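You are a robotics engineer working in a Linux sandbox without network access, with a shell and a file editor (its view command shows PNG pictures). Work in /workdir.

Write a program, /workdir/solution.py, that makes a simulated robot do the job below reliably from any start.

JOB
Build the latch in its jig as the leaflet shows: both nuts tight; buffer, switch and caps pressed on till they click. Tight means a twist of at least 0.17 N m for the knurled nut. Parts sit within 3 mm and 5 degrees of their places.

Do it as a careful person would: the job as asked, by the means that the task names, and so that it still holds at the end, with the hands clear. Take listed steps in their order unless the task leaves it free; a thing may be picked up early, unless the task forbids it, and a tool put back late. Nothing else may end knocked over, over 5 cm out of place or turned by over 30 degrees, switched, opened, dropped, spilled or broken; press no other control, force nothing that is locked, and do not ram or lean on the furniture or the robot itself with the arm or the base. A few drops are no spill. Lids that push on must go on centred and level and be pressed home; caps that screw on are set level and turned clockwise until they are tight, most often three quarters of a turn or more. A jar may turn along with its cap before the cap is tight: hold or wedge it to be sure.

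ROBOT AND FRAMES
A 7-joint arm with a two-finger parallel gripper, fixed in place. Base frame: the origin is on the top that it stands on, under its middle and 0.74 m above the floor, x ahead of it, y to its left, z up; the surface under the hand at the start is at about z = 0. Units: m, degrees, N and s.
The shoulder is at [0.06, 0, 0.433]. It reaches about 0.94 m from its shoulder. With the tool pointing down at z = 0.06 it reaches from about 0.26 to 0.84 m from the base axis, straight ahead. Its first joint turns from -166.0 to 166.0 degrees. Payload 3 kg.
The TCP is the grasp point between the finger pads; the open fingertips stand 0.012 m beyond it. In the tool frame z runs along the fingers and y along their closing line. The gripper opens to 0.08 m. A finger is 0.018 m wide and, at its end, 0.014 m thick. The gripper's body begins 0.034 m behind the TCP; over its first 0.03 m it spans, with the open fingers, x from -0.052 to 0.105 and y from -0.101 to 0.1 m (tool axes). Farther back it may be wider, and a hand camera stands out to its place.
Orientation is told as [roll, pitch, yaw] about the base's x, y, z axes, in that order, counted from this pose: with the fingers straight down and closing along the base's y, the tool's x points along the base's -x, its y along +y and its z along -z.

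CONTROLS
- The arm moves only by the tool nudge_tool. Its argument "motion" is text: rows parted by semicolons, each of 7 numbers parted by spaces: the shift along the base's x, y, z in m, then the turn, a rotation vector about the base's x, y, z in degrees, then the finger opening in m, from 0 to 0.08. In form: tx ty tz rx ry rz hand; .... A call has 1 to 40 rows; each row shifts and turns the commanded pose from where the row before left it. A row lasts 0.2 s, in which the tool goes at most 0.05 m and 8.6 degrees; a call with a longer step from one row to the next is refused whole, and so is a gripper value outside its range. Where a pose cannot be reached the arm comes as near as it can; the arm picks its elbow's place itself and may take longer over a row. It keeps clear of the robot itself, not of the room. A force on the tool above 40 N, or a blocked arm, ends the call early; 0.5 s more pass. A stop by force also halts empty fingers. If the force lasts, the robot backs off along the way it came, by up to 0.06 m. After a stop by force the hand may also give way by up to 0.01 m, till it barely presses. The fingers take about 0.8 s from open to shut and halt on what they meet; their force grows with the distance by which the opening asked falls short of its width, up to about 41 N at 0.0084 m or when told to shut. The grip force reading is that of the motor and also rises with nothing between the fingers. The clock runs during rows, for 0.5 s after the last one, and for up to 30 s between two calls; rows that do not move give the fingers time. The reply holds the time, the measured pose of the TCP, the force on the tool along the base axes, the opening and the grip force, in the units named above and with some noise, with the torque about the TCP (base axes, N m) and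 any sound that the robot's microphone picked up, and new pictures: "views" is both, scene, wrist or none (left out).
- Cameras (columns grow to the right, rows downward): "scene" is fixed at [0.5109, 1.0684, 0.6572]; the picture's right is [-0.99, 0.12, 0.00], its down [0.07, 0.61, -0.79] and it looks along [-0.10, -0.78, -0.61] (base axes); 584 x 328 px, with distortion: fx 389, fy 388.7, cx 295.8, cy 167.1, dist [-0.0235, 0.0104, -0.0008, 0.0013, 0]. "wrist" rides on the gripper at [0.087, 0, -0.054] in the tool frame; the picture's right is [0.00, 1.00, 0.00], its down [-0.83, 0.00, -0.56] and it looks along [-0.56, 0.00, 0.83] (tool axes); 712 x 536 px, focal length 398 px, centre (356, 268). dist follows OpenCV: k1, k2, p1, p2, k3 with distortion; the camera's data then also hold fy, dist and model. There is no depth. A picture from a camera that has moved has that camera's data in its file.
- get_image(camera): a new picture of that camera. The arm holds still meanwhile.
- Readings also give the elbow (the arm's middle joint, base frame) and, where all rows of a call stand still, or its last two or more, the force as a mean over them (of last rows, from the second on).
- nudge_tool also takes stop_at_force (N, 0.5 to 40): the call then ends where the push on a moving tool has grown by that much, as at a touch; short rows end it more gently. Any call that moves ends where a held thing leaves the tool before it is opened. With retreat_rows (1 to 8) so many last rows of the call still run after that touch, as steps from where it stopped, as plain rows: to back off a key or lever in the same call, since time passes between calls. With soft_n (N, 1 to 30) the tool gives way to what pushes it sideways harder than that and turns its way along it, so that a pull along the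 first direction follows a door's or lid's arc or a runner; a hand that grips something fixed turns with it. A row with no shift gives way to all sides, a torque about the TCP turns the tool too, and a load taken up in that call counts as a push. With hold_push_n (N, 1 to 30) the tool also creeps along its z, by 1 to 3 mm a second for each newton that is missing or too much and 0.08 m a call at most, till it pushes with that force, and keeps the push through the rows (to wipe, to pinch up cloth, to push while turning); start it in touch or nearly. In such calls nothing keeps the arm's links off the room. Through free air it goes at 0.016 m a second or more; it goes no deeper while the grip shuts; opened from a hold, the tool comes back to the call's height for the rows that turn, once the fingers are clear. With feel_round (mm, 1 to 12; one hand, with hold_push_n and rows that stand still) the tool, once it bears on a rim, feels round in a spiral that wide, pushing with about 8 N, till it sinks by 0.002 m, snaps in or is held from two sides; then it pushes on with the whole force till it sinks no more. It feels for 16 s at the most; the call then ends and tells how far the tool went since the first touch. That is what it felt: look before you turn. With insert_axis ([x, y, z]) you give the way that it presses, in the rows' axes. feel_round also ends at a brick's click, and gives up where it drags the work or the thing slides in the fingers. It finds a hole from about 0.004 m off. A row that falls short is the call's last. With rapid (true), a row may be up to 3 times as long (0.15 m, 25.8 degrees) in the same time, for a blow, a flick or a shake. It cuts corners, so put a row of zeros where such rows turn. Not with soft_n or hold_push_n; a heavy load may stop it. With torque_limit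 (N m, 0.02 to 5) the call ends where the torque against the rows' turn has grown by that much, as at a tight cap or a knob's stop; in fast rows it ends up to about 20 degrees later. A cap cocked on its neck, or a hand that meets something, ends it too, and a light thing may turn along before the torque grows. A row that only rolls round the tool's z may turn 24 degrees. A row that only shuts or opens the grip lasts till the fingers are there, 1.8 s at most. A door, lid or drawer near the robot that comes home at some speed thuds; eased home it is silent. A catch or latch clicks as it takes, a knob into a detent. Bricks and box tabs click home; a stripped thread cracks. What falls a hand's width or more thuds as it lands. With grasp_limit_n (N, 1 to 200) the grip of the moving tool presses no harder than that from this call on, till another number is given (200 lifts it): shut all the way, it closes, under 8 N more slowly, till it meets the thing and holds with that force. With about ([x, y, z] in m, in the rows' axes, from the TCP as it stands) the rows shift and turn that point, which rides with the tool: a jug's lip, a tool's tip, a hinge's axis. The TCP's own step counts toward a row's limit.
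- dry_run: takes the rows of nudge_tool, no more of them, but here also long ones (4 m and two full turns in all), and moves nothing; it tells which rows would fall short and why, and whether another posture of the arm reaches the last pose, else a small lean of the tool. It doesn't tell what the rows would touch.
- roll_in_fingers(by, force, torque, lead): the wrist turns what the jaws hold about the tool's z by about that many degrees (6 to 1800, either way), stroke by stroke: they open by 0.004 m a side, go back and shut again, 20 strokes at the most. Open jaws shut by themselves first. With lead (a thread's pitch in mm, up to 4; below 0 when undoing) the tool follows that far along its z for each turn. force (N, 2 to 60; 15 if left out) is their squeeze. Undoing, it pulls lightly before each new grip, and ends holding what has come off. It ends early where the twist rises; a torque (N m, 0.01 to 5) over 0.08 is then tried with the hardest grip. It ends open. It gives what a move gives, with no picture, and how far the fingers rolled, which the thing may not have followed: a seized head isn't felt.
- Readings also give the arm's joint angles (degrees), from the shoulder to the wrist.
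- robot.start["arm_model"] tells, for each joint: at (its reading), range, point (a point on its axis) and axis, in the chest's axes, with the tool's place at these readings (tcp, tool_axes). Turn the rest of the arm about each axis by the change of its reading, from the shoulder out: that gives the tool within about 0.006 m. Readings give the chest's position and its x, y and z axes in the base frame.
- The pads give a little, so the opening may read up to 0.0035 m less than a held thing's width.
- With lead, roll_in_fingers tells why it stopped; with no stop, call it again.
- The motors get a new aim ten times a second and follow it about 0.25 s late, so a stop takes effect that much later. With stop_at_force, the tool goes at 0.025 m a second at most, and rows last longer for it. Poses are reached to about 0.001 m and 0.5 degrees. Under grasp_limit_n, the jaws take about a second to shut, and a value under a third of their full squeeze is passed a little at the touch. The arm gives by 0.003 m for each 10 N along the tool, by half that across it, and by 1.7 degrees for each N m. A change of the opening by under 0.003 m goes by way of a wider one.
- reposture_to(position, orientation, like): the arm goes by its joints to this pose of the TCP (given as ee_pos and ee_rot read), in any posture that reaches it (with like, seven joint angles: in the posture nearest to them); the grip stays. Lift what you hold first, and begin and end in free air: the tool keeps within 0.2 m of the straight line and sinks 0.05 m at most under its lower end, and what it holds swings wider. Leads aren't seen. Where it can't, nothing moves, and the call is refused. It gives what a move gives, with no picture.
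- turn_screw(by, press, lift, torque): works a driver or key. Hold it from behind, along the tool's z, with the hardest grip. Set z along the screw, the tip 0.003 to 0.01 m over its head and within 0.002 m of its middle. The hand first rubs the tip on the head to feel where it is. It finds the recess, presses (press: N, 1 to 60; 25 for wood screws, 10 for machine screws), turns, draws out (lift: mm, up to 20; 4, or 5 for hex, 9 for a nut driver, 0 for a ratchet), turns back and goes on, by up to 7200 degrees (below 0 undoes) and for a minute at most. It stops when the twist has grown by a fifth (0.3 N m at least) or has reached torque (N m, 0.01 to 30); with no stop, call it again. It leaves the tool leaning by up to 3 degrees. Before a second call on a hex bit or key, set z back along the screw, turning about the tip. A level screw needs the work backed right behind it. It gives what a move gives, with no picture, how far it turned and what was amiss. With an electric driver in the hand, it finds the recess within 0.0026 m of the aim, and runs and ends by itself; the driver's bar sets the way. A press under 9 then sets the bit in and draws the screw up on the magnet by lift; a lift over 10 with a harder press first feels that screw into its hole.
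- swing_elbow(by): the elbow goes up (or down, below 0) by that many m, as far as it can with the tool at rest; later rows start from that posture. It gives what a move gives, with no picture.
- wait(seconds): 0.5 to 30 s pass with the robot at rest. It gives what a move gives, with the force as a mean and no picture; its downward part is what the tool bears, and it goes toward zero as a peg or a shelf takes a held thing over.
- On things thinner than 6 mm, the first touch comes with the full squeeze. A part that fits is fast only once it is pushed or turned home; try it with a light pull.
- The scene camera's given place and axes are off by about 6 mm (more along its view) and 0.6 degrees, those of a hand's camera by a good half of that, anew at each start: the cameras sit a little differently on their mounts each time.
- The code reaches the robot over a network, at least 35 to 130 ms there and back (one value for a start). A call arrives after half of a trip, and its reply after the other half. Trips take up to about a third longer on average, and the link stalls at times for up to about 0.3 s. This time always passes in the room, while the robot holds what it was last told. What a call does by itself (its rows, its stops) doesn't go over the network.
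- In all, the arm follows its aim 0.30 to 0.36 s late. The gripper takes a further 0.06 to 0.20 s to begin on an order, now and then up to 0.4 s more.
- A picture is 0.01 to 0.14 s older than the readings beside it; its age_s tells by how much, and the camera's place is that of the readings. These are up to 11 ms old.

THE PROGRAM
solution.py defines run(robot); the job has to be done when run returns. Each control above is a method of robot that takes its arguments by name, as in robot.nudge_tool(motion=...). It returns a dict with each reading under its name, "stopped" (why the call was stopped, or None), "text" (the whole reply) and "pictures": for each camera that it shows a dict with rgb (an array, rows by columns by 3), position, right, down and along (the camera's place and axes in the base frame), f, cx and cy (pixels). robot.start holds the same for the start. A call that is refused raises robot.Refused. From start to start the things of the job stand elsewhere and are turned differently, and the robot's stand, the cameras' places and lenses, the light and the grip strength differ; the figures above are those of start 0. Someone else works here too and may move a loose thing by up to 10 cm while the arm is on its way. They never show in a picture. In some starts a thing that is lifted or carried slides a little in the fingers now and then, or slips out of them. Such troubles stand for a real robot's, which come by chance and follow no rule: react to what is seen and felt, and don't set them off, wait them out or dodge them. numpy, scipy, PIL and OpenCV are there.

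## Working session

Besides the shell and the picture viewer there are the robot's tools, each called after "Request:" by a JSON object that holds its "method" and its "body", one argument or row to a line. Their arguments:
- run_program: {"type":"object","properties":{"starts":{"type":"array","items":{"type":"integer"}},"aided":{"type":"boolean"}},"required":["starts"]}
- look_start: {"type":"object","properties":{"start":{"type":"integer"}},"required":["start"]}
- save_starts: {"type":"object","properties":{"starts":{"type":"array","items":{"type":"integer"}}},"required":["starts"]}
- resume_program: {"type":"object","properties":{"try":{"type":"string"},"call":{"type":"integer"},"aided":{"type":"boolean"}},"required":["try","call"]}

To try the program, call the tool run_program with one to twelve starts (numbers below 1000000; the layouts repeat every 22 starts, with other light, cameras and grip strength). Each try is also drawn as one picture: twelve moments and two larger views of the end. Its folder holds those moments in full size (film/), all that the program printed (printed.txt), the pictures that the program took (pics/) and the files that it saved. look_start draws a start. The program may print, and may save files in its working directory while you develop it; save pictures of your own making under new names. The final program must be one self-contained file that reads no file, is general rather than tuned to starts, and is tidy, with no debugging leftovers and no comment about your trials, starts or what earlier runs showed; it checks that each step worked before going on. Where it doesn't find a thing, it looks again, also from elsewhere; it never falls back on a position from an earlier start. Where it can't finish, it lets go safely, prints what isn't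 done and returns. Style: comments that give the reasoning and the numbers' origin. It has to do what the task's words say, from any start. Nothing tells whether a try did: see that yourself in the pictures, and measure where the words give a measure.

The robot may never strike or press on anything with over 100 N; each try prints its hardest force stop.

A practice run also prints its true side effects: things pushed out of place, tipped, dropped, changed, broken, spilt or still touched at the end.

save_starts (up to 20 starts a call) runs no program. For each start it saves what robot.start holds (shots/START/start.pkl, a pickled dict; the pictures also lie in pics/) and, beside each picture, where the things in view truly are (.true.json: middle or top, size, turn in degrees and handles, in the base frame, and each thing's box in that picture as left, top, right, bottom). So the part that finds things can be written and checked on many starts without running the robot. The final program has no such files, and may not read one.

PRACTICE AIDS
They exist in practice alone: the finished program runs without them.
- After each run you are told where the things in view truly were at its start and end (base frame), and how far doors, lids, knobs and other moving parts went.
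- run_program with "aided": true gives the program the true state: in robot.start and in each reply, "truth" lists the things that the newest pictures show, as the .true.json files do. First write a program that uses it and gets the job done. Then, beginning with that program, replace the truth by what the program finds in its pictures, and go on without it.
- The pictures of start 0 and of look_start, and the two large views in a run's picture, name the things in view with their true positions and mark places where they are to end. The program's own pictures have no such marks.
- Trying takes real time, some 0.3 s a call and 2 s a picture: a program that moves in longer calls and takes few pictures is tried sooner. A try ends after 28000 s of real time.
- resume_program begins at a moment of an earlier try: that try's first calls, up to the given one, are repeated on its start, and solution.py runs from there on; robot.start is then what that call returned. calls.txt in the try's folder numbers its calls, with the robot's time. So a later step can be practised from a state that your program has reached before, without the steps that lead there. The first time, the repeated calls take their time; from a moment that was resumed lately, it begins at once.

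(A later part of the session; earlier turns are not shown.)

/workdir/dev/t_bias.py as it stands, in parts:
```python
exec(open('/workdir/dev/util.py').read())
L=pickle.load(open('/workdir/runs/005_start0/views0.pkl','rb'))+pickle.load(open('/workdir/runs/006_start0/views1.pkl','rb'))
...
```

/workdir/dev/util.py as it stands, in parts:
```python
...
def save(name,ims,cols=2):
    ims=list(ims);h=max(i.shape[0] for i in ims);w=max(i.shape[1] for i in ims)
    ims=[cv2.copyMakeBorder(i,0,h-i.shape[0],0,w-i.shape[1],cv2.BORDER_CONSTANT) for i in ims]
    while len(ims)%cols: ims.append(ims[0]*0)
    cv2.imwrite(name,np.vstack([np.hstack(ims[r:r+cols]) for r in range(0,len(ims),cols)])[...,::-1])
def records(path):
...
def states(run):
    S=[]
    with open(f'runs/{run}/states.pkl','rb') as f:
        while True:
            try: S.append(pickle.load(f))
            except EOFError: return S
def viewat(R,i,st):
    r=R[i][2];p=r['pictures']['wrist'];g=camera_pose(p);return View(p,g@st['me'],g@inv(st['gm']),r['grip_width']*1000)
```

```bash
cd /workdir; cat runs/018_start0/log.txt | cut -c1-260
```

```text
[25] jig [480.74 296.65   0.  ] -135.04438187290705 [3.42 0.4  1.54] [-0.05  0.07 -0.04]
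[25] [('flanged bush', [711.0, 426.0], 0.94), ('sensor switch', [405.0, 137.0], 0.93), ('forked claw', [630.0, 275.0], 0.8), ('push cap', [559.0, 445.0], 0.93), ('spacer sleeve', [654.0, 428.0], 0.9), ('coil spring', [254.0, 319.0], 0.92), ('flanged bush', [49
[25] checkpoint survey
[27] approach back plate False True [679.12  51.53  17.    29.57  -0.     0.  ] (array([ 0.14,  0.36, -0.  ]), 0.92, 2.3) [25.4, 60.0, 30.3, 88.8, -40.3, 42.8, -7.5]
[29] approach back plate True True [679.49  51.54  17.    29.57  -0.     0.  ] (array([-0.23,  0.14, -0.  ]), 0.91, 2.3) [26.4, 62.7, 29.0, 87.2, -41.0, 41.2, -7.3]
[30] down None [ 0.87 -0.56 -1.1 ] [0.0, 0.5, 0.4]
[31] shut 3.0 3.0 41.1 [ 0.97 -0.56 -1.1 ] [0.1, -0.4, 0.4] expected [-12.45  28.58  -2.74]
[32]   grip 3.0 moved [-0.26 -1.03  0.06] [ 0.55  0.14 -0.06] [0.8, 0.81, 0.82, 0.42]
[34]   grip 3.0 moved [ 0.1  -0.01  0.01] [ 0.11  0.02 -0.02] [0.82, 0.82, 0.75, 0.43]
[34] over [507.9   31.88  35.62  13.1    0.63   0.19] early 0.0 room 3.4 [8.3, 41.1, 17.6, 127.2, -39.8, 17.5, 15.2]
[35] entry None err [ 0.64 -0.37 14.08] [0.13 0.08 0.22] [0.2, 0.2, -3.0]
[36] seat True err [ 0.04 -0.17  0.48] [0.13 0.08 0.22] [0.5, -0.2, -2.2] height 0.6
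[36] checkpoint seat back plate
[39] placed back plate [0.03 0.07] 0.13 support 0.91 489 colour [0.98 0.89] hand said [0.19 0.06] 73.0
[39] checkpoint back plate
[41] approach sensor switch False True [371.    21.67  15.    81.74  -0.     0.  ] (array([ 0.32, -0.08, -0.  ]), 0.93, 2.6) [-5.9, 30.3, 13.7, 147.8, -70.4, 7.3, -27.1]
[43] approach sensor switch True True [371.27  21.64  15.    82.29   0.     0.  ] (array([-0.02, -0.07,  0.  ]), 0.9, 3.5) [0.4, 39.0, 6.9, 140.7, -85.0, 4.5, -13.5]
[44] down None [-1.58  0.25  0.3 ] [0.3, 0.4, 0.4]
[45] shut 23.4 24 41.1 [-1.58  0.25  0.2 ] [0.3, -0.1, 0.0] expected [ 0.62 -1.46  5.8 ]
[46]   grip 23.4 moved [-0.22  1.38  0.41] [ 0.07 -1.65 -0.32] [0.82, 0.83, 0.81, 0.26]
[48]   grip 23.4 moved [-0.07  0.03  0.03] [-0.01  1.08  0.14] [0.9, 0.9, 0.65, 0.59]
[48]   plate [0.26 0.19] 0.03 0.63 663
[48] over [567.37  37.86  38.64  96.96  -0.66  -0.12] early 0.0 room 3.2 [2.4, 48.0, 32.6, 115.6, -53.4, 32.0, -60.8]
[49] entry None err [ 0.53 -0.09 11.66] [0.09 0.01 0.38] [0.7, -0.5, -0.3]
[50] heard heard: snap
[50] seat True err [-0.27  0.51 -0.04] [0.16 0.08 0.38] [0.3, 0.1, 0.2] height -0.0
[50] checkpoint seat sensor switch
[51] eased -0.0 [1.0, 3.6, -0.9]
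[54] placed sensor switch [-0.02 -0.24] -179.29 support 0.81 177 colour [0.83 1.  ] hand said [-0.19 -0.63] 100.6
[54] checkpoint sensor switch
[56] approach rubber buffer False True [761.81  43.98  18.5   96.02   0.    -0.  ] (array([-0.15,  0.26,  0.  ]), 0.96, 2.6) [23.7, 75.4, 35.1, 58.7, -41.7, 56.8, -80.5]
[58] approach rubber buffer True True [761.89  44.    18.5   96.     0.    -0.  ] (array([ 0.21, -0.12, -0.  ]), 0.96, 3.4) [26.4, 82.2, 33.5, 51.7, -41.5, 55.5, -82.1]
[59] down None [-0.06  0.26  0.  ] [0.0, 0.0, 0.3]
[60] shut 13.1 14 41.2 [-0.06  0.26 -0.1 ] [-0.2, 0.3, 0.1] expected [-1.39  0.2  10.7 ]
[61]   grip 13.1 moved [-0.98 -0.24  0.14] [0.12 0.06 0.  ] [0.97, 0.97, 0.97, 0.2]
[63]   grip 13.1 moved [ 0.02 -0.01  0.02] [ 0.   -0.61  0.  ] [0.97, 0.97, 0.97, 0.31]
[63]   plate [0.25 0.03] 0.07 0.84 582
[63] over [521.29  33.66  41.58 -78.63   0.52   0.18] early 0.0 room 0.6 [28.6, 35.6, 3.9, 128.6, -9.1, 16.0, 85.5]
[64] entry None err [ 0.49  0.1  11.82] [ 0.02 -0.09 -0.02] [0.4, 0.3, 0.7]
[65] seat True err [0.49 0.1  6.72] [ 0.02 -0.09 -0.02] [0.6, -0.8, -0.2] height 6.7
[65] checkpoint seat rubber buffer
[66]   grip 13.1 moved [ 0.85  0.   -0.6 ] [-0.05  0.05 -0.  ] [0.9, 0.9, 0.92, 0.14]
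[67] heard heard: snap
[67] feel stopped in row 3: it sank and bears again, or is held from two sides; the commanded pose is now the measured one ['mean force: [-0.53, -2.6, 8.18]', 'the tool went since the first touch: [0.0001, 0.0002, -0.007]', 'heard: snap', 'stopped in row 3: it
[67] felt err (tool axes) [-0.14  0.56  0.58] height 0.0
[68] eased 0.0 [0.0, -1.1, 1.0]
[71] placed rubber buffer [ 0.   -0.06] -50.22 support 0.97 99 colour [1. 1.] hand said [-0.62 -0.6 ] 134.8
[71] checkpoint rubber buffer
[73] approach flanged bush False True [474.99  23.75  20.   -73.75   0.     0.  ] (array([ 0.04, -0.39, -0.  ]), 0.87, 2.6) [19.9, 32.5, 2.5, 137.4, -6.1, 10.2, 77.9]
[75] approach flanged bush True True [474.88  23.71  20.   -73.71  -0.     0.  ] (array([0.08, 0.01, 0.  ]), 0.87, 3.4) [21.1, 40.2, 1.3, 134.1, -6.1, 5.6, 78.0]
[76] down None [-0.99 -0.23  0.5 ] [-0.2, -0.1, -0.8]
[77] shut 12.1 13 41.0 [-0.99 -0.33  0.4 ] [-0.3, -0.6, -0.2] expected [-0.42  0.95 10.65]
[78]   grip 12.1 moved [-1.26 -1.06  0.43] [ 0.17 -1.13 -0.  ] [0.6, 0.6, 0.6, 0.32]
[80]   grip 12.1 moved [-1.06 -0.09  2.13] [-0.07  7.87 -0.  ] [0.57, 0.76, 0.69, 0.45]
[80]   plate [ 0.29 -0.3 ] -0.04 0.86 411
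[80] over [538.22  35.45  45.56   9.45   1.27  -6.42] early 0.0 room 3.1 [11.2, 40.1, 20.8, 122.2, -33.5, 24.8, 13.8]
[81] entry None err [-0.17 -0.04 36.04] [-0.31  0.31 -0.09] [-0.2, 0.4, -0.6]
[82] seat True err [-0.27  0.06 29.84] [-0.31  0.31 -0.09] [0.1, 0.0, -0.4] height 29.8
[82] checkpoint seat flanged bush
[83]   grip 12.1 moved [-0.25 -0.04  0.2 ] [-0.35  0.03  0.  ] [0.8, 0.79, 0.78, 0.36]
[84] feel stopped in row 3: it sank and bears again, or is held from two sides; the commanded pose is now the measured one ['mean force: [-0.2, -0.48, 4.39]', 'the tool went since the first touch: [0.0033, 0.0032, -0.0308]', 'stopped in row 3: it sank and bear
[84] felt err (tool axes) [-4.29 -0.12  1.66] height -1.5
[87] placed flanged bush [-0.79  0.2 ] -130.28 support 0.76 155 colour [0.9 1. ] hand said [-3.62  0.22] 168.7
[87] checkpoint flanged bush
[89] approach flanged bush False False [778.47  33.19  21.61   6.81   1.42 -11.92] (array([ 0.23,  0.7 , -0.  ]), 0.88, 2.6) [17.7, 65.3, 19.3, 75.0, -27.7, 31.6, 6.9]
[91] approach flanged bush True False [779.04  33.23  21.61   6.77   1.42 -11.92] (array([-0.18, -0.14,  0.  ]), 0.91, 3.6) [20.4, 75.3, 18.7, 62.3, -26.8, 33.8, 4.8]
[92] down None [-1.1  -0.35  0.49] [0.8, -0.2, -0.4]
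[93] shut 12.2 13 40.4 [-1.1  -0.35  0.39] [0.3, 0.8, 0.6] expected [ 1.59 -0.46 12.19]
[94]   grip 12.2 moved [-0.66  0.28  0.23] [ 0.04 -0.24 -0.  ] [0.69, 0.65, 0.68, 0.49]
[97] aside flanged bush [469.79  62.75  22.09 -22.94  -4.61 -11.25] [-1.14 -0.23  0.01] [0.8, 0.6, 0.5]
[102] approach flanged bush False True [471.3   62.65  20.   -22.66   0.     0.  ] (array([-2.09, -0.74, -0.  ]), 0.88, 2.6) [43.4, 33.6, 13.2, 136.3, -35.1, 13.0, 48.8]
[104] approach flanged bush True True [469.69  62.83  20.   -22.84  -0.    -0.  ] (array([ 0.2 ,  0.01, -0.  ]), 0.87, 3.4) [48.9, 41.0, 7.3, 132.8, -38.1, 8.1, 52.2]
[105] down None [0.55 0.32 0.6 ] [-0.3, 0.4, 0.3]
[106] shut 12.1 13 40.6 [0.55 0.32 0.4 ] [0.0, 0.0, -0.3] expected [ 0.65  0.15 10.65]
[107]   grip 12.1 moved [-1.71 -0.31  0.67] [ 0.45 -1.46 -0.  ] [0.66, 0.67, 0.69, 0.4]
[109]   grip 12.1 moved [ 2.28  0.17 -1.2 ] [-0.32  1.94 -0.  ] [0.56, 0.56, 0.97, 0.3]
[109]   plate [-0.16 -0.33] -0.11 0.74 484
[109] over [487.11  33.83  42.88 -53.98  -0.52  -0.28] early 0.0 room 2.1 [22.6, 32.9, 8.3, 135.2, -16.4, 13.1, 65.3]
[110] entry None err [-1.13  0.9  38.82] [-0.19 -0.16 -0.05] [-0.6, 0.6, 0.2]
[111] seat True err [0.37 0.   0.72] [-0.19 -0.16 -0.05] [0.3, -0.1, 0.4] height 0.7
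[111] checkpoint seat flanged bush
[114] placed flanged bush [-0.38  1.42] 74.94 support 0.89 150 colour [0.94 1.  ] hand said [-0.26  0.35] 227.1
[114] checkpoint flanged bush
[116] approach forked claw False True [635.04  25.89  14.   -45.69  -0.     0.  ] (array([-0.02, -0.22,  0.  ]), 0.86, 2.6) [17.9, 48.4, 7.8, 103.3, -12.6, 28.9, 54.1]
[118] approach forked claw True True [634.93  25.87  14.   -45.7   -0.    -0.  ] (array([-0.01, -0.05,  0.  ]), 0.85, 3.5) [19.1, 55.2, 6.5, 99.4, -13.0, 25.8, 54.5]
[119] down None [ 0.81  0.17 -0.3 ] [0.4, -0.5, 0.6]
[120] shut 58.5 58.8 40.7 [ 0.91  0.47 -0.4 ] [-0.9, -0.3, 0.2] expected [ 1.08 -2.98  9.2 ]
[121]   grip 58.5 moved [ 0.13  0.87 -0.29] [ 0.25  0.53 -0.1 ] [0.79, 0.78, 0.78, 0.14]
[123]   grip 58.5 moved [ 0.13  0.07 -0.02] [ 0.21 -0.02  0.04] [0.89, 0.89, 0.89, 0.14]
[123]   plate [-0.33  0.25] -0.01 0.74 601
[123] over [528.79  36.27  37.82  59.56   0.7   -0.01] early 6.0 room 2.2 [3.6, 42.5, 26.9, 124.0, -47.2, 23.7, -27.1]
[124] entry None err [ 0.25 -0.5  22.08] [ 0.13 -0.34  0.07] [0.4, -0.5, -1.5]
[125] seat False err [ 0.35 -0.5   6.68] [ 0.12 -0.24  0.07] [-0.6, -0.3, -0.7] height 6.8
[125] checkpoint seat forked claw
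[128] placed forked claw [-0.55 -0.4 ] 2.23 support 0.65 196 colour [0.88 1.  ] hand said [0.03 0.6 ] 254.7
[128] checkpoint forked claw
[130] approach pawl False True [437.55  44.82  26.   118.05  -0.     0.  ] (array([ 0.04,  0.43, -0.  ]), 0.56, 2.5) [-1.5, 38.0, 34.8, 138.4, -67.3, 22.0, -70.0]
[132] approach pawl True True [437.78  44.86  26.   117.59  -0.    -0.  ] (array([ 0.2 , -0.06, -0.  ]), 0.81, 2.6) [4.3, 44.6, 28.5, 133.6, -74.5, 20.4, -63.5]
[133] down None [0.88 0.07 1.1 ] [-0.3, -1.0, -0.2]
[134] shut 3.8 5 40.9 [0.78 0.17 1.1 ] [0.3, 0.3, -0.2] expected [-11.63  -8.07  13.59]
[135]   grip 3.8 moved [-0.19 -0.41 -0.15] [ 0.4  -0.25  0.18] [0.98, 0.94, 0.98, 0.14]
[137]   grip 3.8 moved [ 0.58  0.04 -0.47] [-0.37  1.7  -0.59] [0.85, 0.85, 0.67, 0.15]
[137]   plate [-0.43  0.14] 0.1 0.89 418
[137] over [496.81  36.05  50.7  -81.35  -1.49  -0.47] early 0.0 room 1.5 [28.9, 32.1, 5.2, 134.4, -11.5, 13.5, 88.9]
[138] entry None err [ 0.31 -0.03 21.8 ] [-0.07 -0.15  0.11] [0.5, -0.2, -1.3]
[139] seat True err [ 0.11 -0.03  1.2 ] [-0.07 -0.15  0.11] [0.7, 0.7, 0.0] height 1.2
[139] checkpoint seat pawl
[142] placed pawl [0.06 1.03] -1.0 support 0.82 184 colour [0.92 1.  ] hand said [-0.11  0.2 ] 285.6
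[142] checkpoint pawl
[144] approach coil spring False True [373.61  58.52  14.   -68.52  -0.     0.  ] (array([ 0.03, -0.08, -0.  ]), 0.87, 2.6) [55.5, 28.1, -2.1, 153.6, -23.7, -2.0, 87.3]
[146] approach coil spring True True [373.55  58.51  14.   -68.51  -0.     0.  ] (array([ 0.22,  0.11, -0.  ]), 0.88, 3.6) [59.6, 39.0, -5.5, 149.0, -22.2, -8.6, 87.3]
[147] down None [-0.04  0.34  0.8 ] [-1.1, 0.3, -1.0]
[148] shut 17.6 19 41.4 [-0.04  0.34  0.7 ] [1.1, 0.3, -0.2] expected [-0.06 -0.33 10.35]
[149]   grip 17.6 moved [-1.23  0.26  0.99] [-0.05 -1.38 -0.  ] [0.9, 0.9, 0.51, 0.32]
[151]   grip 17.6 moved [ 0.73  0.   -0.51] [-0.01  0.99 -0.  ] [0.91, 0.89, 0.53, 0.36]
[151]   plate [-0.52  0.18] 0.11 0.86 465
[151] over [543.19  35.53  48.68 -70.47   0.16   0.12] early 3.75 room 1.2 [25.1, 38.4, 8.6, 123.8, -13.8, 19.1, 79.8]
[152] entry None err [ 0.56 -0.67 13.42] [-0.28 -0.16  0.13] [0.2, 0.0, 0.1]
[153] seat False err [0.36 0.83 3.22] [-0.28 -0.16  0.13] [0.1, 0.2, -0.7] height 3.2
[153] checkpoint seat coil spring
[156] placed coil spring [-0.65  0.21] 110.03 support 0.88 129 colour [0.91 1.  ] hand said [-0.82 -0.25] 313.3
[156] checkpoint coil spring
[158] approach coil spring False True [526.36  49.88  14.   -69.88  -0.    -0.  ] (array([0.11, 0.3 , 0.  ]), 0.89, 2.6) [38.0, 38.1, 9.1, 126.5, -20.4, 16.6, 84.7]
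[160] approach coil spring True True [526.65  49.89  14.   -69.89  -0.    -0.  ] (array([-0.26,  0.02, -0.  ]), 0.88, 3.6) [40.7, 45.8, 6.1, 122.6, -21.4, 12.5, 85.7]
[161] down None [-0.41 -0.64  0.4 ] [0.5, 0.0, 0.8]
[162] shut 17.9 19 41.4 [-0.51 -0.64  0.3 ] [0.1, 1.0, 0.7] expected [-0.23  0.77  9.95]
[163]   grip 17.8 moved [-0.72 -0.91  0.48] [ 0.04 -0.46  0.  ] [0.83, 0.83, 0.53, 0.35]
[165]   grip 17.8 moved [-0.39  0.01  0.37] [ 0.04  0.15 -0.  ] [0.95, 0.95, 0.42, 0.46]
[165]   plate [-0.28 -0.15] 0.1 0.8 462
[165] over [486.5   34.06  48.65 -79.01   0.12  -0.06] early 0.0 room 1.7 [26.1, 33.7, 5.3, 134.9, -14.2, 11.8, 89.2]
[166] entry None err [-0.83 -0.19 12.95] [ 0.01 -0.02  0.14] [0.1, 1.4, -0.8]
[167] seat True err [-0.23 -0.59 -0.25] [ 0.01 -0.02  0.14] [0.3, -0.1, 1.0] height -0.2
[167] checkpoint seat coil spring
[170] placed coil spring [0.37 0.03] 110.04 support 0.9 131 colour [0.99 1.  ] hand said [0.57 0.26] 339.1
[170] checkpoint coil spring
[172] approach spacer sleeve False True [481.78  53.55  21.   -73.55  -0.     0.  ] (array([ 0.34, -0.76,  0.  ]), 0.96, 2.6) [42.6, 33.1, 7.4, 135.8, -20.0, 12.0, 88.3]
[174] approach spacer sleeve True True [481.36  53.46  21.   -73.46  -0.     0.  ] (array([-0.16,  0.32, -0.  ]), 0.97, 3.4) [45.9, 41.0, 3.9, 132.2, -21.0, 7.3, 89.5]
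[175] down None [-0.41  1.11 -1.1 ] [0.7, 0.3, 0.7]
[176] shut 12.6 14 40.9 [-0.41  1.11 -1.2 ] [-0.7, -0.7, 0.5] expected [-0.75 -0.9   9.95]
[177]   grip 12.6 moved [-0.14  0.81  0.06] [ 0.05 -0.83 -0.  ] [1.0, 1.0, 0.37, 0.44]
[179]   grip 12.6 moved [ 0.03  0.01 -0.02] [ 0.01  0.01 -0.  ] [0.9, 0.9, 0.71, 0.25]
[179]   plate [-0.13 -0.43] 0.06 0.62 316
[179] over [576.05  35.44  42.84 -45.42   0.56   0.46] early 0.0 room 1.5 [19.4, 41.8, 14.1, 116.7, -22.5, 24.3, 61.0]
[180] entry None err [-0.11 -0.83 38.26] [-0.04 -0.42 -0.22] [0.2, 0.2, 0.2]
[182] seat True err [-0.41  0.47  0.16] [-0.04 -0.42 -0.22] [0.6, 1.2, 1.6] height 0.2
[182] checkpoint seat spacer sleeve
[185] placed spacer sleeve [ 0.1  -0.76] 144.68 support 0.97 122 colour [1. 1.] hand said [-0.13 -0.51] 369.1
[185] checkpoint spacer sleeve
[187] approach spacer sleeve False True [732.43  35.8   21.   -45.8    0.    -0.  ] (array([0.01, 0.06, 0.  ]), 0.98, 2.6) [25.5, 62.6, 13.9, 74.1, -17.9, 45.3, 54.4]
[189] approach spacer sleeve True True [732.47  35.8   21.   -45.8   -0.    -0.  ] (array([-0.01, -0.06, -0.  ]), 0.98, 3.4) [26.5, 69.1, 12.8, 69.3, -18.0, 43.4, 54.0]
[190] down None [-0.54  1.37 -0.6 ] [-0.3, -0.8, 0.3]
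[191] shut 13.0 14 41.1 [-0.44  1.37 -0.6 ] [0.3, 0.6, 0.6] expected [-0.61 -1.25 10.56]
[192]   grip 13.0 moved [-0.06  1.15 -0.01] [ 0.26 -0.46 -0.  ] [0.92, 0.94, 0.61, 0.27]
[194]   grip 13.0 moved [ 0.09  0.02 -0.02] [0.1  0.06 0.  ] [0.95, 0.95, 0.65, 0.48]
[194]   plate [-0.21 -0.19] 0.33 0.91 327
[194] over [453.27  35.56  43.37 -45.27   0.25  -0.12] early 0.0 room 3.7 [22.8, 30.9, 8.0, 140.9, -26.0, 9.1, 65.0]
[195] entry None err [ 0.34 -0.28 38.53] [-0.09 -0.18  0.01] [0.8, 0.3, -0.6]
[197] seat True err [0.34 0.12 0.13] [-0.09 -0.18  0.01] [0.2, 0.8, 0.7] height 0.1
[197] checkpoint seat spacer sleeve
[200] placed spacer sleeve [-0.42  0.44] 134.61 support 0.95 123 colour [1. 1.] hand said [-0.35  0.22] 399.8
[200] checkpoint spacer sleeve
[202] approach cover plate False True [261.98  31.45  17.    27.62  -0.     0.  ] (array([ 0.58,  0.38, -0.  ]), 0.87, 2.6) [60.7, 34.6, -38.6, 165.2, -58.5, -24.6, 24.3]
[204] approach cover plate True True [262.67  31.45  17.    27.61  -0.     0.  ] (array([-0.1 , -0.01, -0.  ]), 0.83, 2.8) [59.7, 46.0, -32.9, 161.8, -47.7, -32.1, 19.4]
[205] down None [ 0.91 -1.28  0.2 ] [1.0, -0.2, 0.6]
[206] shut 2.8 3.0 40.7 [ 0.91 -1.18  0.2 ] [0.6, 1.3, 4.2] expected [ 1.48 29.03  7.2 ]
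[207]   grip 2.8 moved [-0.12 -1.29  0.51] [ 0.38 -0.08  0.06] [0.65, 0.65, 0.65, 0.65]
[209]   grip 2.8 moved [ 0.08 -0.12  0.01] [-0.2  -0.11  0.1 ] [0.64, 0.68, 0.71, 0.23]
[209]   plate [-0.09  0.01] 0.41 0.89 55
[209] over [522.01  32.25  60.63  13.19   0.16   0.12] early 0.0 room 7.5 [22.5, 36.0, 7.5, 128.7, -14.4, 15.9, -3.1]
[210] entry None err [ 0.73  0.33 18.07] [ 0.35 -0.04  0.06] [-0.4, -0.6, -1.8]
[211] seat True err [-0.17  0.63 -0.23] [ 0.35 -0.04  0.06] [0.2, 0.3, -1.7] height -0.1
[211] checkpoint seat cover plate
[214] placed cover plate [-0.41 -0.08] 0.24 support 0.75 390 colour [1.   0.94] hand said [-0.39 -0.63] 426.4
[214] checkpoint cover plate
[216] approach knurled nut False True [391.92  12.68  21.    17.32  -0.    -0.  ] (array([-0.15, -0.03, -0.  ]), 0.79, 2.5) [9.1, 27.1, 0.5, 152.2, -14.1, 0.5, -6.6]
[218] approach knurled nut True True [391.76  12.68  21.    17.32  -0.     0.  ] (array([ 0.21,  0.23, -0.  ]), 0.76, 3.5) [12.0, 38.0, -2.2, 147.6, -13.9, -5.9, -6.1]
[219] down None [ 0.39 -0.05 -0.9 ] [-0.2, 0.2, -0.1]
[220] shut 23.8 24 41.2 [ 0.39 -0.05 -1.  ] [-0.1, 0.7, 0.3] expected [ 0.36  0.24 12.55]
[221]   grip 23.8 moved [ 0.38 -0.3  -0.23] [ 0.16  0.58 -0.  ] [0.7, 0.69, 0.69, 0.15]
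[223]   grip 23.8 moved [ 0.1  -0.01 -0.09] [0.05 0.21 0.  ] [0.73, 0.75, 0.75, 0.18]
[223]   plate [-0.48 -0.35] 0.24 0.65 52
[223] over [577.19  35.42  65.69  19.88   0.53  -0.86] early 0.0 room 7.2 [23.2, 40.1, 10.6, 118.1, -16.3, 22.4, -8.8]
[224] entry None err [ 0.7   0.72 14.61] [ 0.06  0.07 -0.09] [-1.0, -0.2, -0.5]
[225] seat True err [-0.4  -0.38  6.21] [-0.08  0.05 -0.09] [0.5, 0.8, 0.4] height 6.2
[225] checkpoint seat knurled nut
[226] roll 2.5 ['mean force: [-0.12, 0.09, -0.01]', 'fingers rolled: 1060.0', 'strokes: 7'] [0.01, 0.03, 0.03] 516.7 [576.18  35.34  68.2  219.55   0.17  -1.15]
[227] roll 1.1 ['mean force: [0.06, -0.02, 0.09]', 'fingers rolled: 476.0', 'strokes: 5'] [-0.04, -0.01, 0.02] 577.6 [576.43  35.33  66.8  217.58   0.51  -0.49]
[228] roll 1.0 ['mean force: [0.03, 0.14, -0.08]', 'fingers rolled: 674.0', 'strokes: 6', 'stopped: the twist at the wrist rose to the torque asked for'] [0.01, 0.01, 0.02] 653.7 [ 576.45   35.31   66.7  -103.21    0.3    -0.48]
[231] placed knurled nut [0.24 0.38] 36.61 support 0.66 131 colour [1. 1.] hand said [-0.16 -0.23] 658.5
[231] checkpoint knurled nut
[233] approach knurled nut False True [328.18   0.1   21.   -70.1   -0.     0.  ] (array([0.23, 0.34, 0.  ]), 0.76, 2.5) [-1.4, 25.5, 9.0, 160.8, 32.5, -7.0, 44.2]
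[235] approach knurled nut True True [328.42   0.16  21.   -70.16   0.    -0.  ] (array([-0.1, -0. ,  0. ]), 0.69, 3.5) [-6.7, 38.1, 12.3, 155.7, 30.0, -15.1, 43.8]
[236] down None [ 0.39 -0.39  0.7 ] [-0.5, 0.3, -0.8]
[237] shut 23.9 24 40.9 [ 0.39 -0.39  0.6 ] [-0.7, 0.8, 0.0] expected [ 0.47 -0.23 14.15]
[238]   grip 23.9 moved [ 0.34  0.21 -0.3 ] [-0.28  1.14  0.  ] [0.59, 0.59, 0.58, 0.13]
[240]   grip 23.9 moved [ 0.28  0.05 -0.23] [-0.01 -0.01  0.  ] [0.67, 0.69, 0.68, 0.26]
[240]   plate [0.32 0.1 ] 0.12 0.78 215
[240] over [453.49  35.38  67.09 -70.31  -1.07  -0.06] early 0.0 room 8.5 [51.2, 29.5, -10.8, 141.6, 23.2, 10.0, 53.7]
[241] entry None err [-0.43 -0.4  14.91] [-0.05 -0.42  0.13] [-1.4, -0.6, -0.3]
[242] seat True err [0.07 0.4  9.81] [-0.13 -0.36  0.22] [-0.8, 0.9, -1.2] height 9.8
[242] checkpoint seat knurled nut
[243] roll 7.5 ['mean force: [-0.33, 0.15, 0.13]', 'fingers rolled: 980.0', 'strokes: 6'] [0.0, 0.01, -0.02] 745.9 [454.11  35.39  74.6  209.52  -1.46  -0.25]
[244] roll 5.4 ['mean force: [0.06, -0.1, 0.07]', 'fingers rolled: 900.0', 'strokes: 6'] [-0.03, 0.01, -0.01] 813.9 [453.31  35.51  72.5  208.7   -1.61   0.03]
[245] roll 2.9 ['mean force: [-0.06, -0.05, -0.09]', 'fingers rolled: 890.0', 'strokes: 6'] [-0.02, -0.01, -0.04] 883.8 [453.24  35.56  70.   218.45  -1.65   0.47]
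[246] roll 3.0 ['mean force: [-0.01, -0.03, -0.09]', 'fingers rolled: 413.0', 'strokes: 5', 'stopped: the twist at the wrist rose to the torque asked for'] [-0.01, 0.03, 0.01] 938.0 [450.88  35.78  70.1  -23.88  -1.48   0.11]
[249] placed knurled nut [ 4.14 -3.55] -143.39 support 0.27 131 colour [1. 1.] hand said [ 3.   -2.86] 942.1
[249] checkpoint knurled nut
[251] approach release lever False False [228.7  -39.53  19.89  29.85 -14.93  26.02] (array([0.05, 0.1 , 0.  ]), 0.93, 2.2) [-6.2, 26.6, -19.5, 157.4, 1.3, 26.4, -17.7]
[253] approach release lever True False [228.75 -39.54  19.89  30.2  -15.09  25.93] (array([0.05, 0.26, 0.  ]), 0.93, 1.4) [-9.8, 33.8, -16.5, 159.0, 2.8, 17.2, -19.8]
[254] down None [ 1.53 -0.46  0.81] [0.1, 0.5, -0.3]
[255] shut 2.5 3.0 40.6 [ 1.53 -0.46  0.71] [-0.4, 0.0, -0.1] expected [-26.97   0.26  -3.62]
[256]   grip 2.5 moved [-0.56 -0.31 -0.5 ] [0.11 0.34 0.06] [0.84, 0.87, 0.84, 0.19]
[259] aside release lever [461.65  55.79  20.29 -65.38  27.06  12.15] [0.03 0.83 2.11] [0.2, 0.7, 0.9]
[264] approach release lever False True [461.24  55.87  17.   -65.5    0.     0.  ] (array([-0.98,  0.65, -0.  ]), 0.93, 2.4) [62.4, 31.9, -3.9, 139.6, 14.1, 8.9, 54.7]
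[266] approach release lever True True [461.23  56.02  17.   -65.64  -0.    -0.  ] (array([-0.23,  0.11,  0.  ]), 0.93, 2.0) [60.5, 39.4, -1.7, 136.2, 14.9, 4.6, 53.9]
[267] down None [-0.67 -0.3  -0.6 ] [0.7, 0.7, 0.3]
[268] shut 2.3 3.0 41.3 [-0.77 -0.4  -0.6 ] [1.0, -0.9, 1.3] expected [-27.46   0.54   6.05]
[269]   grip 2.3 moved [-0.77 -0.57  0.22] [0.09 0.17 0.03] [0.97, 0.89, 0.97, 0.19]
[271]   grip 2.3 moved [ 0.17  0.01 -0.09] [-0.01  0.06 -0.04] [0.97, 0.96, 0.59, 0.13]
[271]   plate [-0.09  0.14] -0.04 0.81 275
[271] over [469.05  29.79  62.42  65.12   0.06   0.06] early 0.0 room 4.1 [14.4, 31.7, 10.5, 137.9, -28.2, 12.2, -44.3]
[272] entry None err [ 0.02  0.49 15.48] [-0.21 -0.2   0.5 ] [-1.4, 0.2, 0.2]
[273] seat True err [ 0.12  0.39 -0.02] [-0.21 -0.2   0.5 ] [-0.2, 0.0, 0.9] height -0.2
[273] checkpoint seat release lever
[276] placed release lever [0.39 0.23] 0.52 support 0.84 228 colour [0.94 0.86] hand said [-0.1  -0.32] 996.2
[276] checkpoint release lever
[278] approach push cap False True [546.62  60.    16.    70.     0.    -0.  ] (array([-0.21, -0.09,  0.  ]), 0.91, 2.6) [36.4, 41.8, 19.8, 121.3, -35.8, 22.5, -45.0]
[280] approach push cap True True [546.44  60.01  16.    69.99   0.    -0.  ] (array([ 0.27,  0.16, -0.  ]), 0.89, 3.5) [39.6, 48.2, 15.8, 117.9, -38.6, 18.8, -42.8]
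[281] down None [ 0.9   1.56 -0.2 ] [0.5, -0.6, -0.7]
[282] shut 15.0 16 41.3 [ 0.9   1.56 -0.3 ] [0.4, -1.0, 0.7] expected [0.62 1.71 8.3 ]
[283]   grip 15.0 moved [-0.   -1.7  -0.29] [ 0.2  -0.29 -0.  ] [0.97, 0.97, 0.97, 0.22]
[285]   grip 15.0 moved [-0.07 -0.03  0.05] [-0.   -0.36  0.  ] [0.95, 0.93, 0.97, 0.34]
[285]   plate [-0.34 -0.35] 0.23 0.8 201
[285] over [543.53  35.57  61.46  34.62  -0.23   0.51] early 0.0 room 3.0 [23.0, 37.4, 10.5, 123.9, -18.6, 20.5, -21.5]
[286] entry None err [-0.19 -0.98 12.84] [0.27 0.01 0.21] [0.0, -0.8, -1.1]
[287] seat True err [ 0.41 -0.18  1.54] [ 0.24 -0.08  0.21] [0.4, -0.4, -0.4] height 1.5
[287] checkpoint seat push cap
[288] press 8 1.2 [1.0, -1.9, 8.4] False
[289] heard heard: snap
[289] press 12 0.3 [-1.7, -3.6, 11.6] True
[290] eased 0.3 [-1.4, -2.7, 6.7]
[293] placed push cap [-0.37  0.43] 75.11 support 0.98 108 colour [0.84 1.  ] hand said [-0.31  0.45] 1026.8
[293] checkpoint push cap
[295] approach push cap False True [668.61  41.75  16.    48.25   0.     0.  ] (array([0.39, 0.14, 0.  ]), 0.96, 2.6) [27.7, 53.7, 15.3, 93.5, -21.6, 35.7, -35.3]
[297] approach push cap True True [668.99  41.74  16.    48.26   0.    -0.  ] (array([-0.15, -0.02, -0.  ]), 0.95, 3.5) [28.8, 59.8, 13.8, 90.0, -22.5, 32.9, -34.9]
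[298] down None [ 0.94 -0.34  0.9 ] [0.1, -0.5, -1.4]
[299] shut 15.0 16 40.8 [ 0.84 -0.34  0.7 ] [-0.1, 1.0, -0.2] expected [-0.35  0.86  9.3 ]
[300]   grip 15.0 moved [-0.16 -0.96 -0.02] [ 0.23 -0.62  0.  ] [0.95, 0.95, 0.95, 0.21]
[302]   grip 15.0 moved [ 0.11  0.03 -0.07] [0.05 0.03 0.  ] [0.98, 0.98, 0.98, 0.28]
[302]   plate [-0.1  -0.12] -0.11 0.86 217
[302] over [486.35  33.88  65.61  80.96  -0.66   0.29] early 0.0 room 3.8 [13.0, 33.3, 15.6, 134.1, -34.8, 16.4, -55.6]
[303] entry None err [ 0.03 -0.62 12.19] [-0.02 -0.21  0.16] [-0.2, -0.2, 0.0]
[304] seat True err [0.63 0.38 1.79] [-0.02 -0.21  0.16] [0.2, -0.5, 0.9] height 1.8
[304] checkpoint seat push cap
[305] press 8 1.5 [-0.9, -1.5, 7.9] False
[306] heard heard: snap
[306] press 12 0.5 [-3.8, -3.3, 13.3] True
[307] eased 0.5 [-1.4, -0.9, 4.6]
[310] placed push cap [ 0.26 -0.22] 160.16 support 0.77 107 colour [0.87 1.  ] hand said [-0.27 -0.01] 1056.2
[310] checkpoint push cap
```

View /workdir/runs/018_start0/film.png

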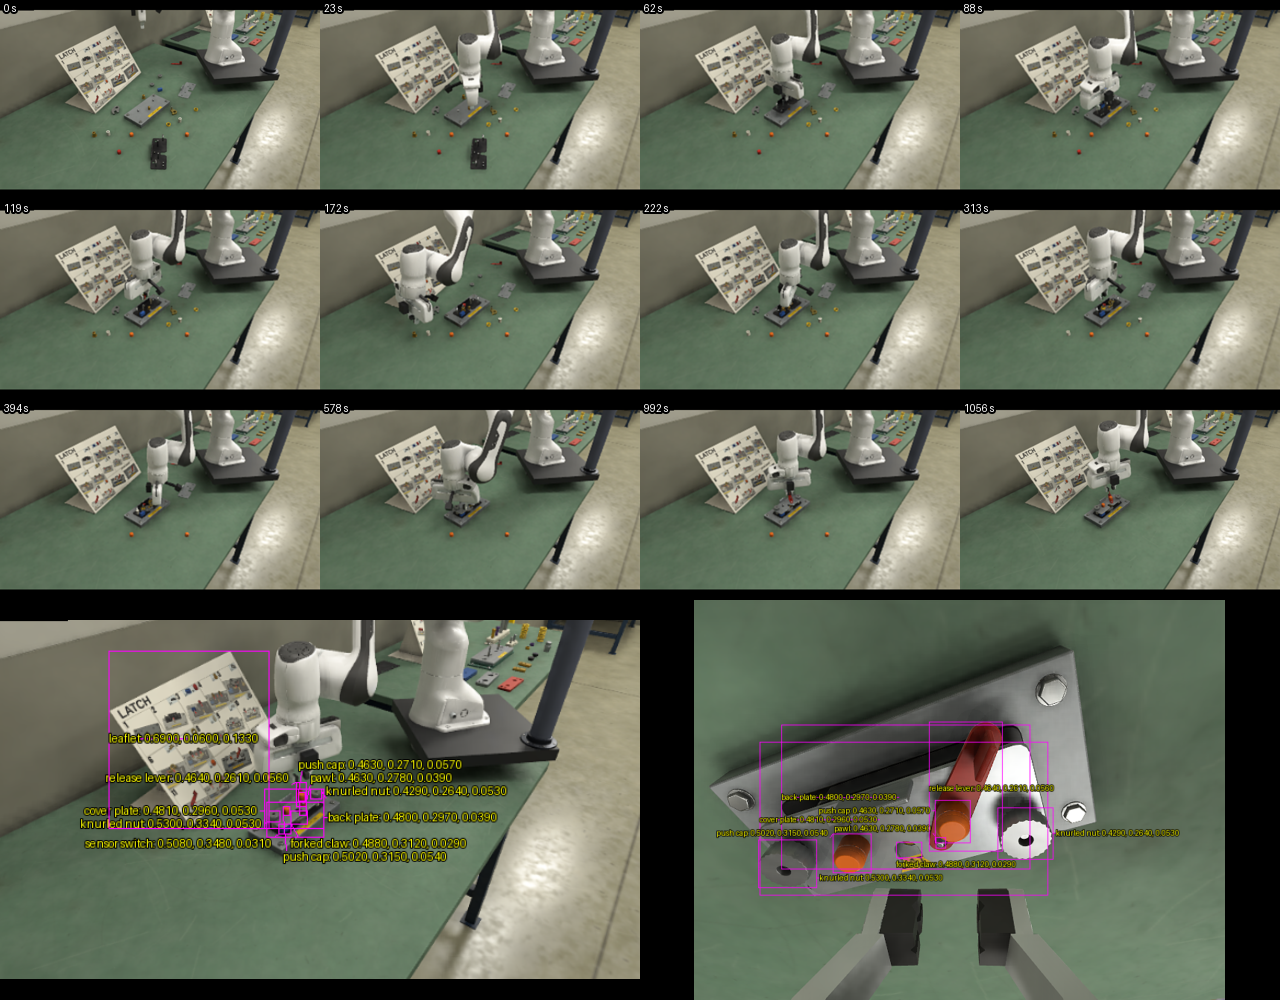

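```bash
cd /workdir; ls -la --time-style=full-iso runs/018_start0 runs/018_start0/pics | head -30; ls -la --time-style=full-iso runs/018_start0/pics | tail -3; ls -la --time-style=full-iso solution.py; sed -n 222,250p runs/018_start0/calls.txt | cut -c1-220; cat runs/018_start0/printed.txt | tail -5
```

```text
runs/018_start0:
total 43568
drwxr-xr-x  4 agent agent     4096 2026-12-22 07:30:40.116249080 +0000 .
drwxr-xr-x 24 agent agent     4096 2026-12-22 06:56:15.192173609 +0000 ..
-rw-r--r--  1 agent agent     6820 1970-01-01 00:00:00.000000000 +0000 calls.txt
drwxr-xr-x  2 agent agent     4096 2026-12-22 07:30:40.088249079 +0000 film
-rw-r--r--  1 agent agent  1290526 1970-01-01 00:00:00.000000000 +0000 film.png
-rw-r--r--  1 agent agent    24250 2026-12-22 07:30:09.340247955 +0000 log.txt
drwxr-xr-x  2 agent agent    12288 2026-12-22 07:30:09.279724855 +0000 pics
-rw-r--r--  1 agent agent        0 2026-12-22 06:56:15.669130497 +0000 printed.txt
-rw-r--r--  1 agent agent 42997438 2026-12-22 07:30:09.304247954 +0000 rec.pkl
-rw-r--r--  1 agent agent    80999 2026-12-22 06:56:15.196755656 +0000 solution.py
-rw-r--r--  1 agent agent   171497 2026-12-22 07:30:09.340247955 +0000 states.pkl

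runs/018_start0/pics:
total 44152
drwxr-xr-x 2 agent agent  12288 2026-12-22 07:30:09.279724855 +0000 .
drwxr-xr-x 4 agent agent   4096 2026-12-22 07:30:40.116249080 +0000 ..
-rw-r--r-- 1 agent agent    276 1970-01-01 00:00:00.000000000 +0000 000_scene.json
-rw-r--r-- 1 agent agent 258029 1970-01-01 00:00:00.000000000 +0000 000_scene.png
-rw-r--r-- 1 agent agent    196 1970-01-01 00:00:00.000000000 +0000 000_wrist.json
-rw-r--r-- 1 agent agent 480682 1970-01-01 00:00:00.000000000 +0000 000_wrist.png
-rw-r--r-- 1 agent agent    199 1970-01-01 00:00:00.000000000 +0000 003_wrist.json
-rw-r--r-- 1 agent agent 463075 1970-01-01 00:00:00.000000000 +0000 003_wrist.png
-rw-r--r-- 1 agent agent    199 1970-01-01 00:00:00.000000000 +0000 006_wrist.json
-rw-r--r-- 1 agent agent 423386 1970-01-01 00:00:00.000000000 +0000 006_wrist.png
-rw-r--r-- 1 agent agent    198 1970-01-01 00:00:00.000000000 +0000 008_wrist.json
-rw-r--r-- 1 agent agent 431681 1970-01-01 00:00:00.000000000 +0000 008_wrist.png
-rw-r--r-- 1 agent agent    195 1970-01-01 00:00:00.000000000 +0000 010_wrist.json
-rw-r--r-- 1 agent agent 419117 1970-01-01 00:00:00.000000000 +0000 010_wrist.png
-rw-r--r-- 1 agent agent 420319 1970-01-01 00:00:00.000000000 +0000 350_wrist.png
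-rw-r--r-- 1 agent agent    196 1970-01-01 00:00:00.000000000 +0000 359_wrist.json
-rw-r--r-- 1 agent agent 421265 1970-01-01 00:00:00.000000000 +0000 359_wrist.png
-rw-r--r-- 1 agent agent 80999 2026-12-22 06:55:10.683026691 +0000 solution.py
222 438.0 s dry_run
223 441.6 s nudge_tool
224 443.6 s nudge_tool
225 446.9 s nudge_tool
226 516.7 s roll_in_fingers
227 577.6 s roll_in_fingers
228 653.7 s roll_in_fingers
229 655.3 s nudge_tool
230 656.4 s nudge_tool
231 658.5 s nudge_tool
232 659.3 s dry_run
233 663.0 s nudge_tool
234 663.9 s dry_run
235 665.4 s nudge_tool
236 667.4 s nudge_tool
237 668.5 s nudge_tool
238 670.2 s nudge_tool
239 670.6 s dry_run
240 673.5 s nudge_tool
241 675.5 s nudge_tool
242 677.7 s nudge_tool
243 745.9 s roll_in_fingers
244 813.9 s roll_in_fingers
245 883.8 s roll_in_fingers
246 938.0 s roll_in_fingers
247 938.9 s nudge_tool
248 940.0 s nudge_tool
249 942.1 s nudge_tool
250 943.0 s dry_run
```

```bash
cd /workdir; cat dev/load.py; cat > /tmp/a.py <<'E'
exec(open('/workdir/dev/util.py').read())
R=records('runs/018_start0');S=states('018_start0')
st=S[0][2]
ims=[]
for i in (78,80,83,94,107,109):
    v=viewat(R,i,st);im=v.rgb[300:480,256:456];ims.append(cv2.resize(im,None,fx=2.5,fy=2.5,interpolation=cv2.INTER_CUBIC))
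save('pics/n1.png',ims,3)
for i in (226,227,228,243,244,245,246): print(R[i][2]['text'].replace('\n',' | '))
E
python3 /tmp/a.py
```

```text
import glob,pickle,json,time,sys
def log(*a): pass
def checkpoint(*a): pass
for _f in sorted(glob.glob('/workdir/src/*.py')): exec(compile(open(_f).read(),_f,'exec'))
np.set_printoptions(precision=2,suppress=True,linewidth=170)
BYNAME={k.name:k for k in KINDS}
def truepose(t):
    k=BYNAME[t['name']];m=k.shape.middle
    return pose(t['centre'][0]*1000,t['centre'][1]*1000,0,t['yaw'])@pose(-m[0],-m[1],0)
def truth(i):
    d={}
    for c in ('scene','wrist'):
        for t in json.load(open(f'/workdir/shots/{i%22}/pics/000_{c}.true.json'))['things']:
            if t['name'] in BYNAME: d[(t['name'],tuple(t['centre']))]=t
    return list(d.values())Traceback (most recent call last):
  File "/tmp/a.py", line 6, in <module>
    v=viewat(R,i,st);im=v.rgb[300:480,256:456];ims.append(cv2.resize(im,None,fx=2.5,fy=2.5,interpolation=cv2.INTER_CUBIC))
  File "<string>", line 35, in viewat
KeyError: 'grip_width'
```

```bash
cd /workdir; for d in runs/01[01]_start* runs/01[2-7]*; do echo $d $(stat -c '%y' $d/solution.py | cut -c12-19) $(stat -c '%y' $d/rec.pkl 2>/dev/null| cut -c12-19) $(stat -c '%y' $d/film | cut -c12-19) $(tail -1 $d/calls.txt); done; python3 - <<'E'
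import os,glob
fs=sorted(glob.glob('/workdir/runs/018_start0/pics/*wrist.png'))
print(len(fs),[os.stat(f).st_ctime-os.stat(fs[0]).st_ctime for f in fs[::6]])
E
sed -i "s/r\['grip_width'\]\*1000)/next(x[2]['grip_width'] for x in R[i::-1] if isinstance(x[2],dict) and 'grip_width' in x[2])*1000)/" dev/util.py; python3 /tmp/a.py
```

```text
runs/010_start0 06:08:56 06:09:43 06:09:52 23 40.1 s swing_elbow
runs/010_start5 06:08:56 06:09:46 06:09:53 25 41.3 s nudge_tool
runs/011_start0 06:12:18 06:14:01 06:14:10 44 85.7 s nudge_tool
runs/011_start16 06:11:47 06:13:32 06:13:42 39 87.0 s nudge_tool
runs/011_start2 06:11:46 06:14:04 06:14:13 56 113.2 s nudge_tool
runs/011_start21 06:12:16 06:14:02 06:14:11 49 83.9 s nudge_tool
runs/011_start3 06:11:47 06:13:56 06:14:07 58 92.6 s nudge_tool
runs/011_start8 06:11:45 06:13:43 06:13:53 49 100.1 s nudge_tool
runs/012_start0 06:23:26 06:26:01 06:26:22 70 116.2 s nudge_tool
runs/013_start0 06:28:20 06:30:17 06:30:43 57 111.9 s nudge_tool
runs/014_start0 06:32:09 06:35:39 06:35:55 176 274.9 s nudge_tool
runs/015_start0 06:41:37 06:44:21 06:45:19 65 119.1 s nudge_tool
runs/016_start0 06:46:59 06:48:24 06:48:33 81 98.6 s nudge_tool
runs/017_start0 06:50:19 06:52:21 06:53:24 62 115.5 s nudge_tool
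108 [0.0, 16.542678833007812, 39.162620306015015, 70.64757037162781, 104.70472764968872, 142.00613617897034, 185.65116167068481, 232.2357201576233, 280.0184214115143, 322.37547874450684, 360.77645087242126, 399.9987828731537, 448.44034814834595, 501.97897815704346, 1149.4302752017975, 1838.3406360149384, 1887.3898675441742, 1974.1519846916199]
time: 516.7 | ee_pos: [0.53, 0.3333, 0.0686] | ee_rot: [0.6, 1.0, -105.1] | force: [0.2, 0.3, -0.1] | mean force: [-0.12, 0.09, -0.01] | wrist_torque: [0.01, 0.03, 0.03] | grip_width: 0.038 | grasp_force: 0.0 | joint angles: [56.7, 46.0, -18.3, 115.1, 34.9, 23.1, 116.3] | elbow: [0.2364, 0.2228, 0.5976] | chest position: [-0.0002, 0.0001, 0.4329] | chest axes: [[1.0, 0.0, 0.0], [0.0, 1.0, 0.0], [0.0, 0.0, 1.0]] | fingers rolled: 1060.0 | strokes: 7
time: 577.6 | ee_pos: [0.5303, 0.3333, 0.0672] | ee_rot: [-0.1, 0.7, -107.1] | force: [-0.5, -0.1, 0.7] | mean force: [0.06, -0.02, 0.09] | wrist_torque: [-0.04, -0.01, 0.02] | grip_width: 0.0581 | grasp_force: 0.0 | joint angles: [57.1, 46.3, -18.9, 114.5, 35.7, 24.3, 117.8] | elbow: [0.2366, 0.2231, 0.5967] | chest position: [-0.0002, 0.0001, 0.4329] | chest axes: [[1.0, 0.0, 0.0], [0.0, 1.0, 0.0], [0.0, 0.0, 1.0]] | fingers rolled: 476.0 | strokes: 5
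time: 653.7 | ee_pos: [0.5304, 0.3332, 0.0671] | ee_rot: [0.4, 0.4, -67.9] | force: [0.4, -0.5, -0.1] | mean force: [0.03, 0.14, -0.08] | wrist_torque: [0.01, 0.01, 0.02] | grip_width: 0.0582 | grasp_force: 0.2 | joint angles: [49.8, 44.7, -12.3, 115.5, 24.4, 21.7, 86.2] | elbow: [0.2551, 0.2026, 0.6012] | chest position: [-0.0002, 0.0001, 0.4329] | chest axes: [[1.0, 0.0, 0.0], [0.0, 1.0, 0.0], [0.0, 0.0, 1.0]] | fingers rolled: 674.0 | strokes: 6 | stopped: the twist at the wrist rose to the torque asked for
time: 745.9 | ee_pos: [0.4302, 0.263, 0.075] | ee_rot: [1.4, -0.5, -115.1] | force: [-0.1, 0.6, -1.3] | mean force: [-0.33, 0.15, 0.13] | wrist_torque: [0.0, 0.01, -0.02] | grip_width: 0.0379 | grasp_force: 0.1 | joint angles: [64.5, 36.4, -19.5, 136.9, 50.4, 13.0, 114.0] | elbow: [0.1924, 0.2132, 0.645] | chest position: [-0.0002, 0.0001, 0.4329] | chest axes: [[1.0, 0.0, 0.0], [0.0, 1.0, 0.0], [0.0, 0.0, 1.0]] | fingers rolled: 980.0 | strokes: 6
time: 813.9 | ee_pos: [0.429, 0.2633, 0.0729] | ee_rot: [1.4, -0.8, -115.8] | force: [0.4, 0.6, -0.3] | mean force: [0.06, -0.1, 0.07] | wrist_torque: [-0.03, 0.01, -0.01] | grip_width: 0.0379 | grasp_force: 0.1 | joint angles: [64.9, 36.9, -19.7, 136.6, 50.5, 13.2, 114.8] | elbow: [0.1917, 0.2167, 0.6371] | chest position: [-0.0002, 0.0001, 0.4329] | chest axes: [[1.0, 0.0, 0.0], [0.0, 1.0, 0.0], [0.0, 0.0, 1.0]] | fingers rolled: 900.0 | strokes: 6
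time: 883.8 | ee_pos: [0.4287, 0.2636, 0.0704] | ee_rot: [1.0, -1.4, -106.0] | force: [-0.1, 0.0, 0.6] | mean force: [-0.06, -0.05, -0.09] | wrist_torque: [-0.02, -0.01, -0.04] | grip_width: 0.0372 | grasp_force: 0.0 | joint angles: [63.4, 36.9, -18.6, 136.7, 47.6, 12.8, 107.3] | elbow: [0.1944, 0.2133, 0.6397] | chest position: [-0.0002, 0.0001, 0.4329] | chest axes: [[1.0, 0.0, 0.0], [0.0, 1.0, 0.0], [0.0, 0.0, 1.0]] | fingers rolled: 890.0 | strokes: 6
time: 938.0 | ee_pos: [0.4258, 0.2636, 0.0705] | ee_rot: [-1.4, -0.5, 11.9] | force: [-0.4, 0.2, 0.5] | mean force: [-0.01, -0.03, -0.09] | wrist_torque: [-0.01, 0.03, 0.01] | grip_width: 0.0376 | grasp_force: 0.1 | joint angles: [40.3, 33.4, -3.2, 140.8, 2.7, 6.0, 23.0] | elbow: [0.2494, 0.1538, 0.6508] | chest position: [-0.0002, 0.0001, 0.4329] | chest axes: [[1.0, 0.0, 0.0], [0.0, 1.0, 0.0], [0.0, 0.0, 1.0]] | fingers rolled: 413.0 | strokes: 5 | stopped: the twist at the wrist rose to the torque asked for
```

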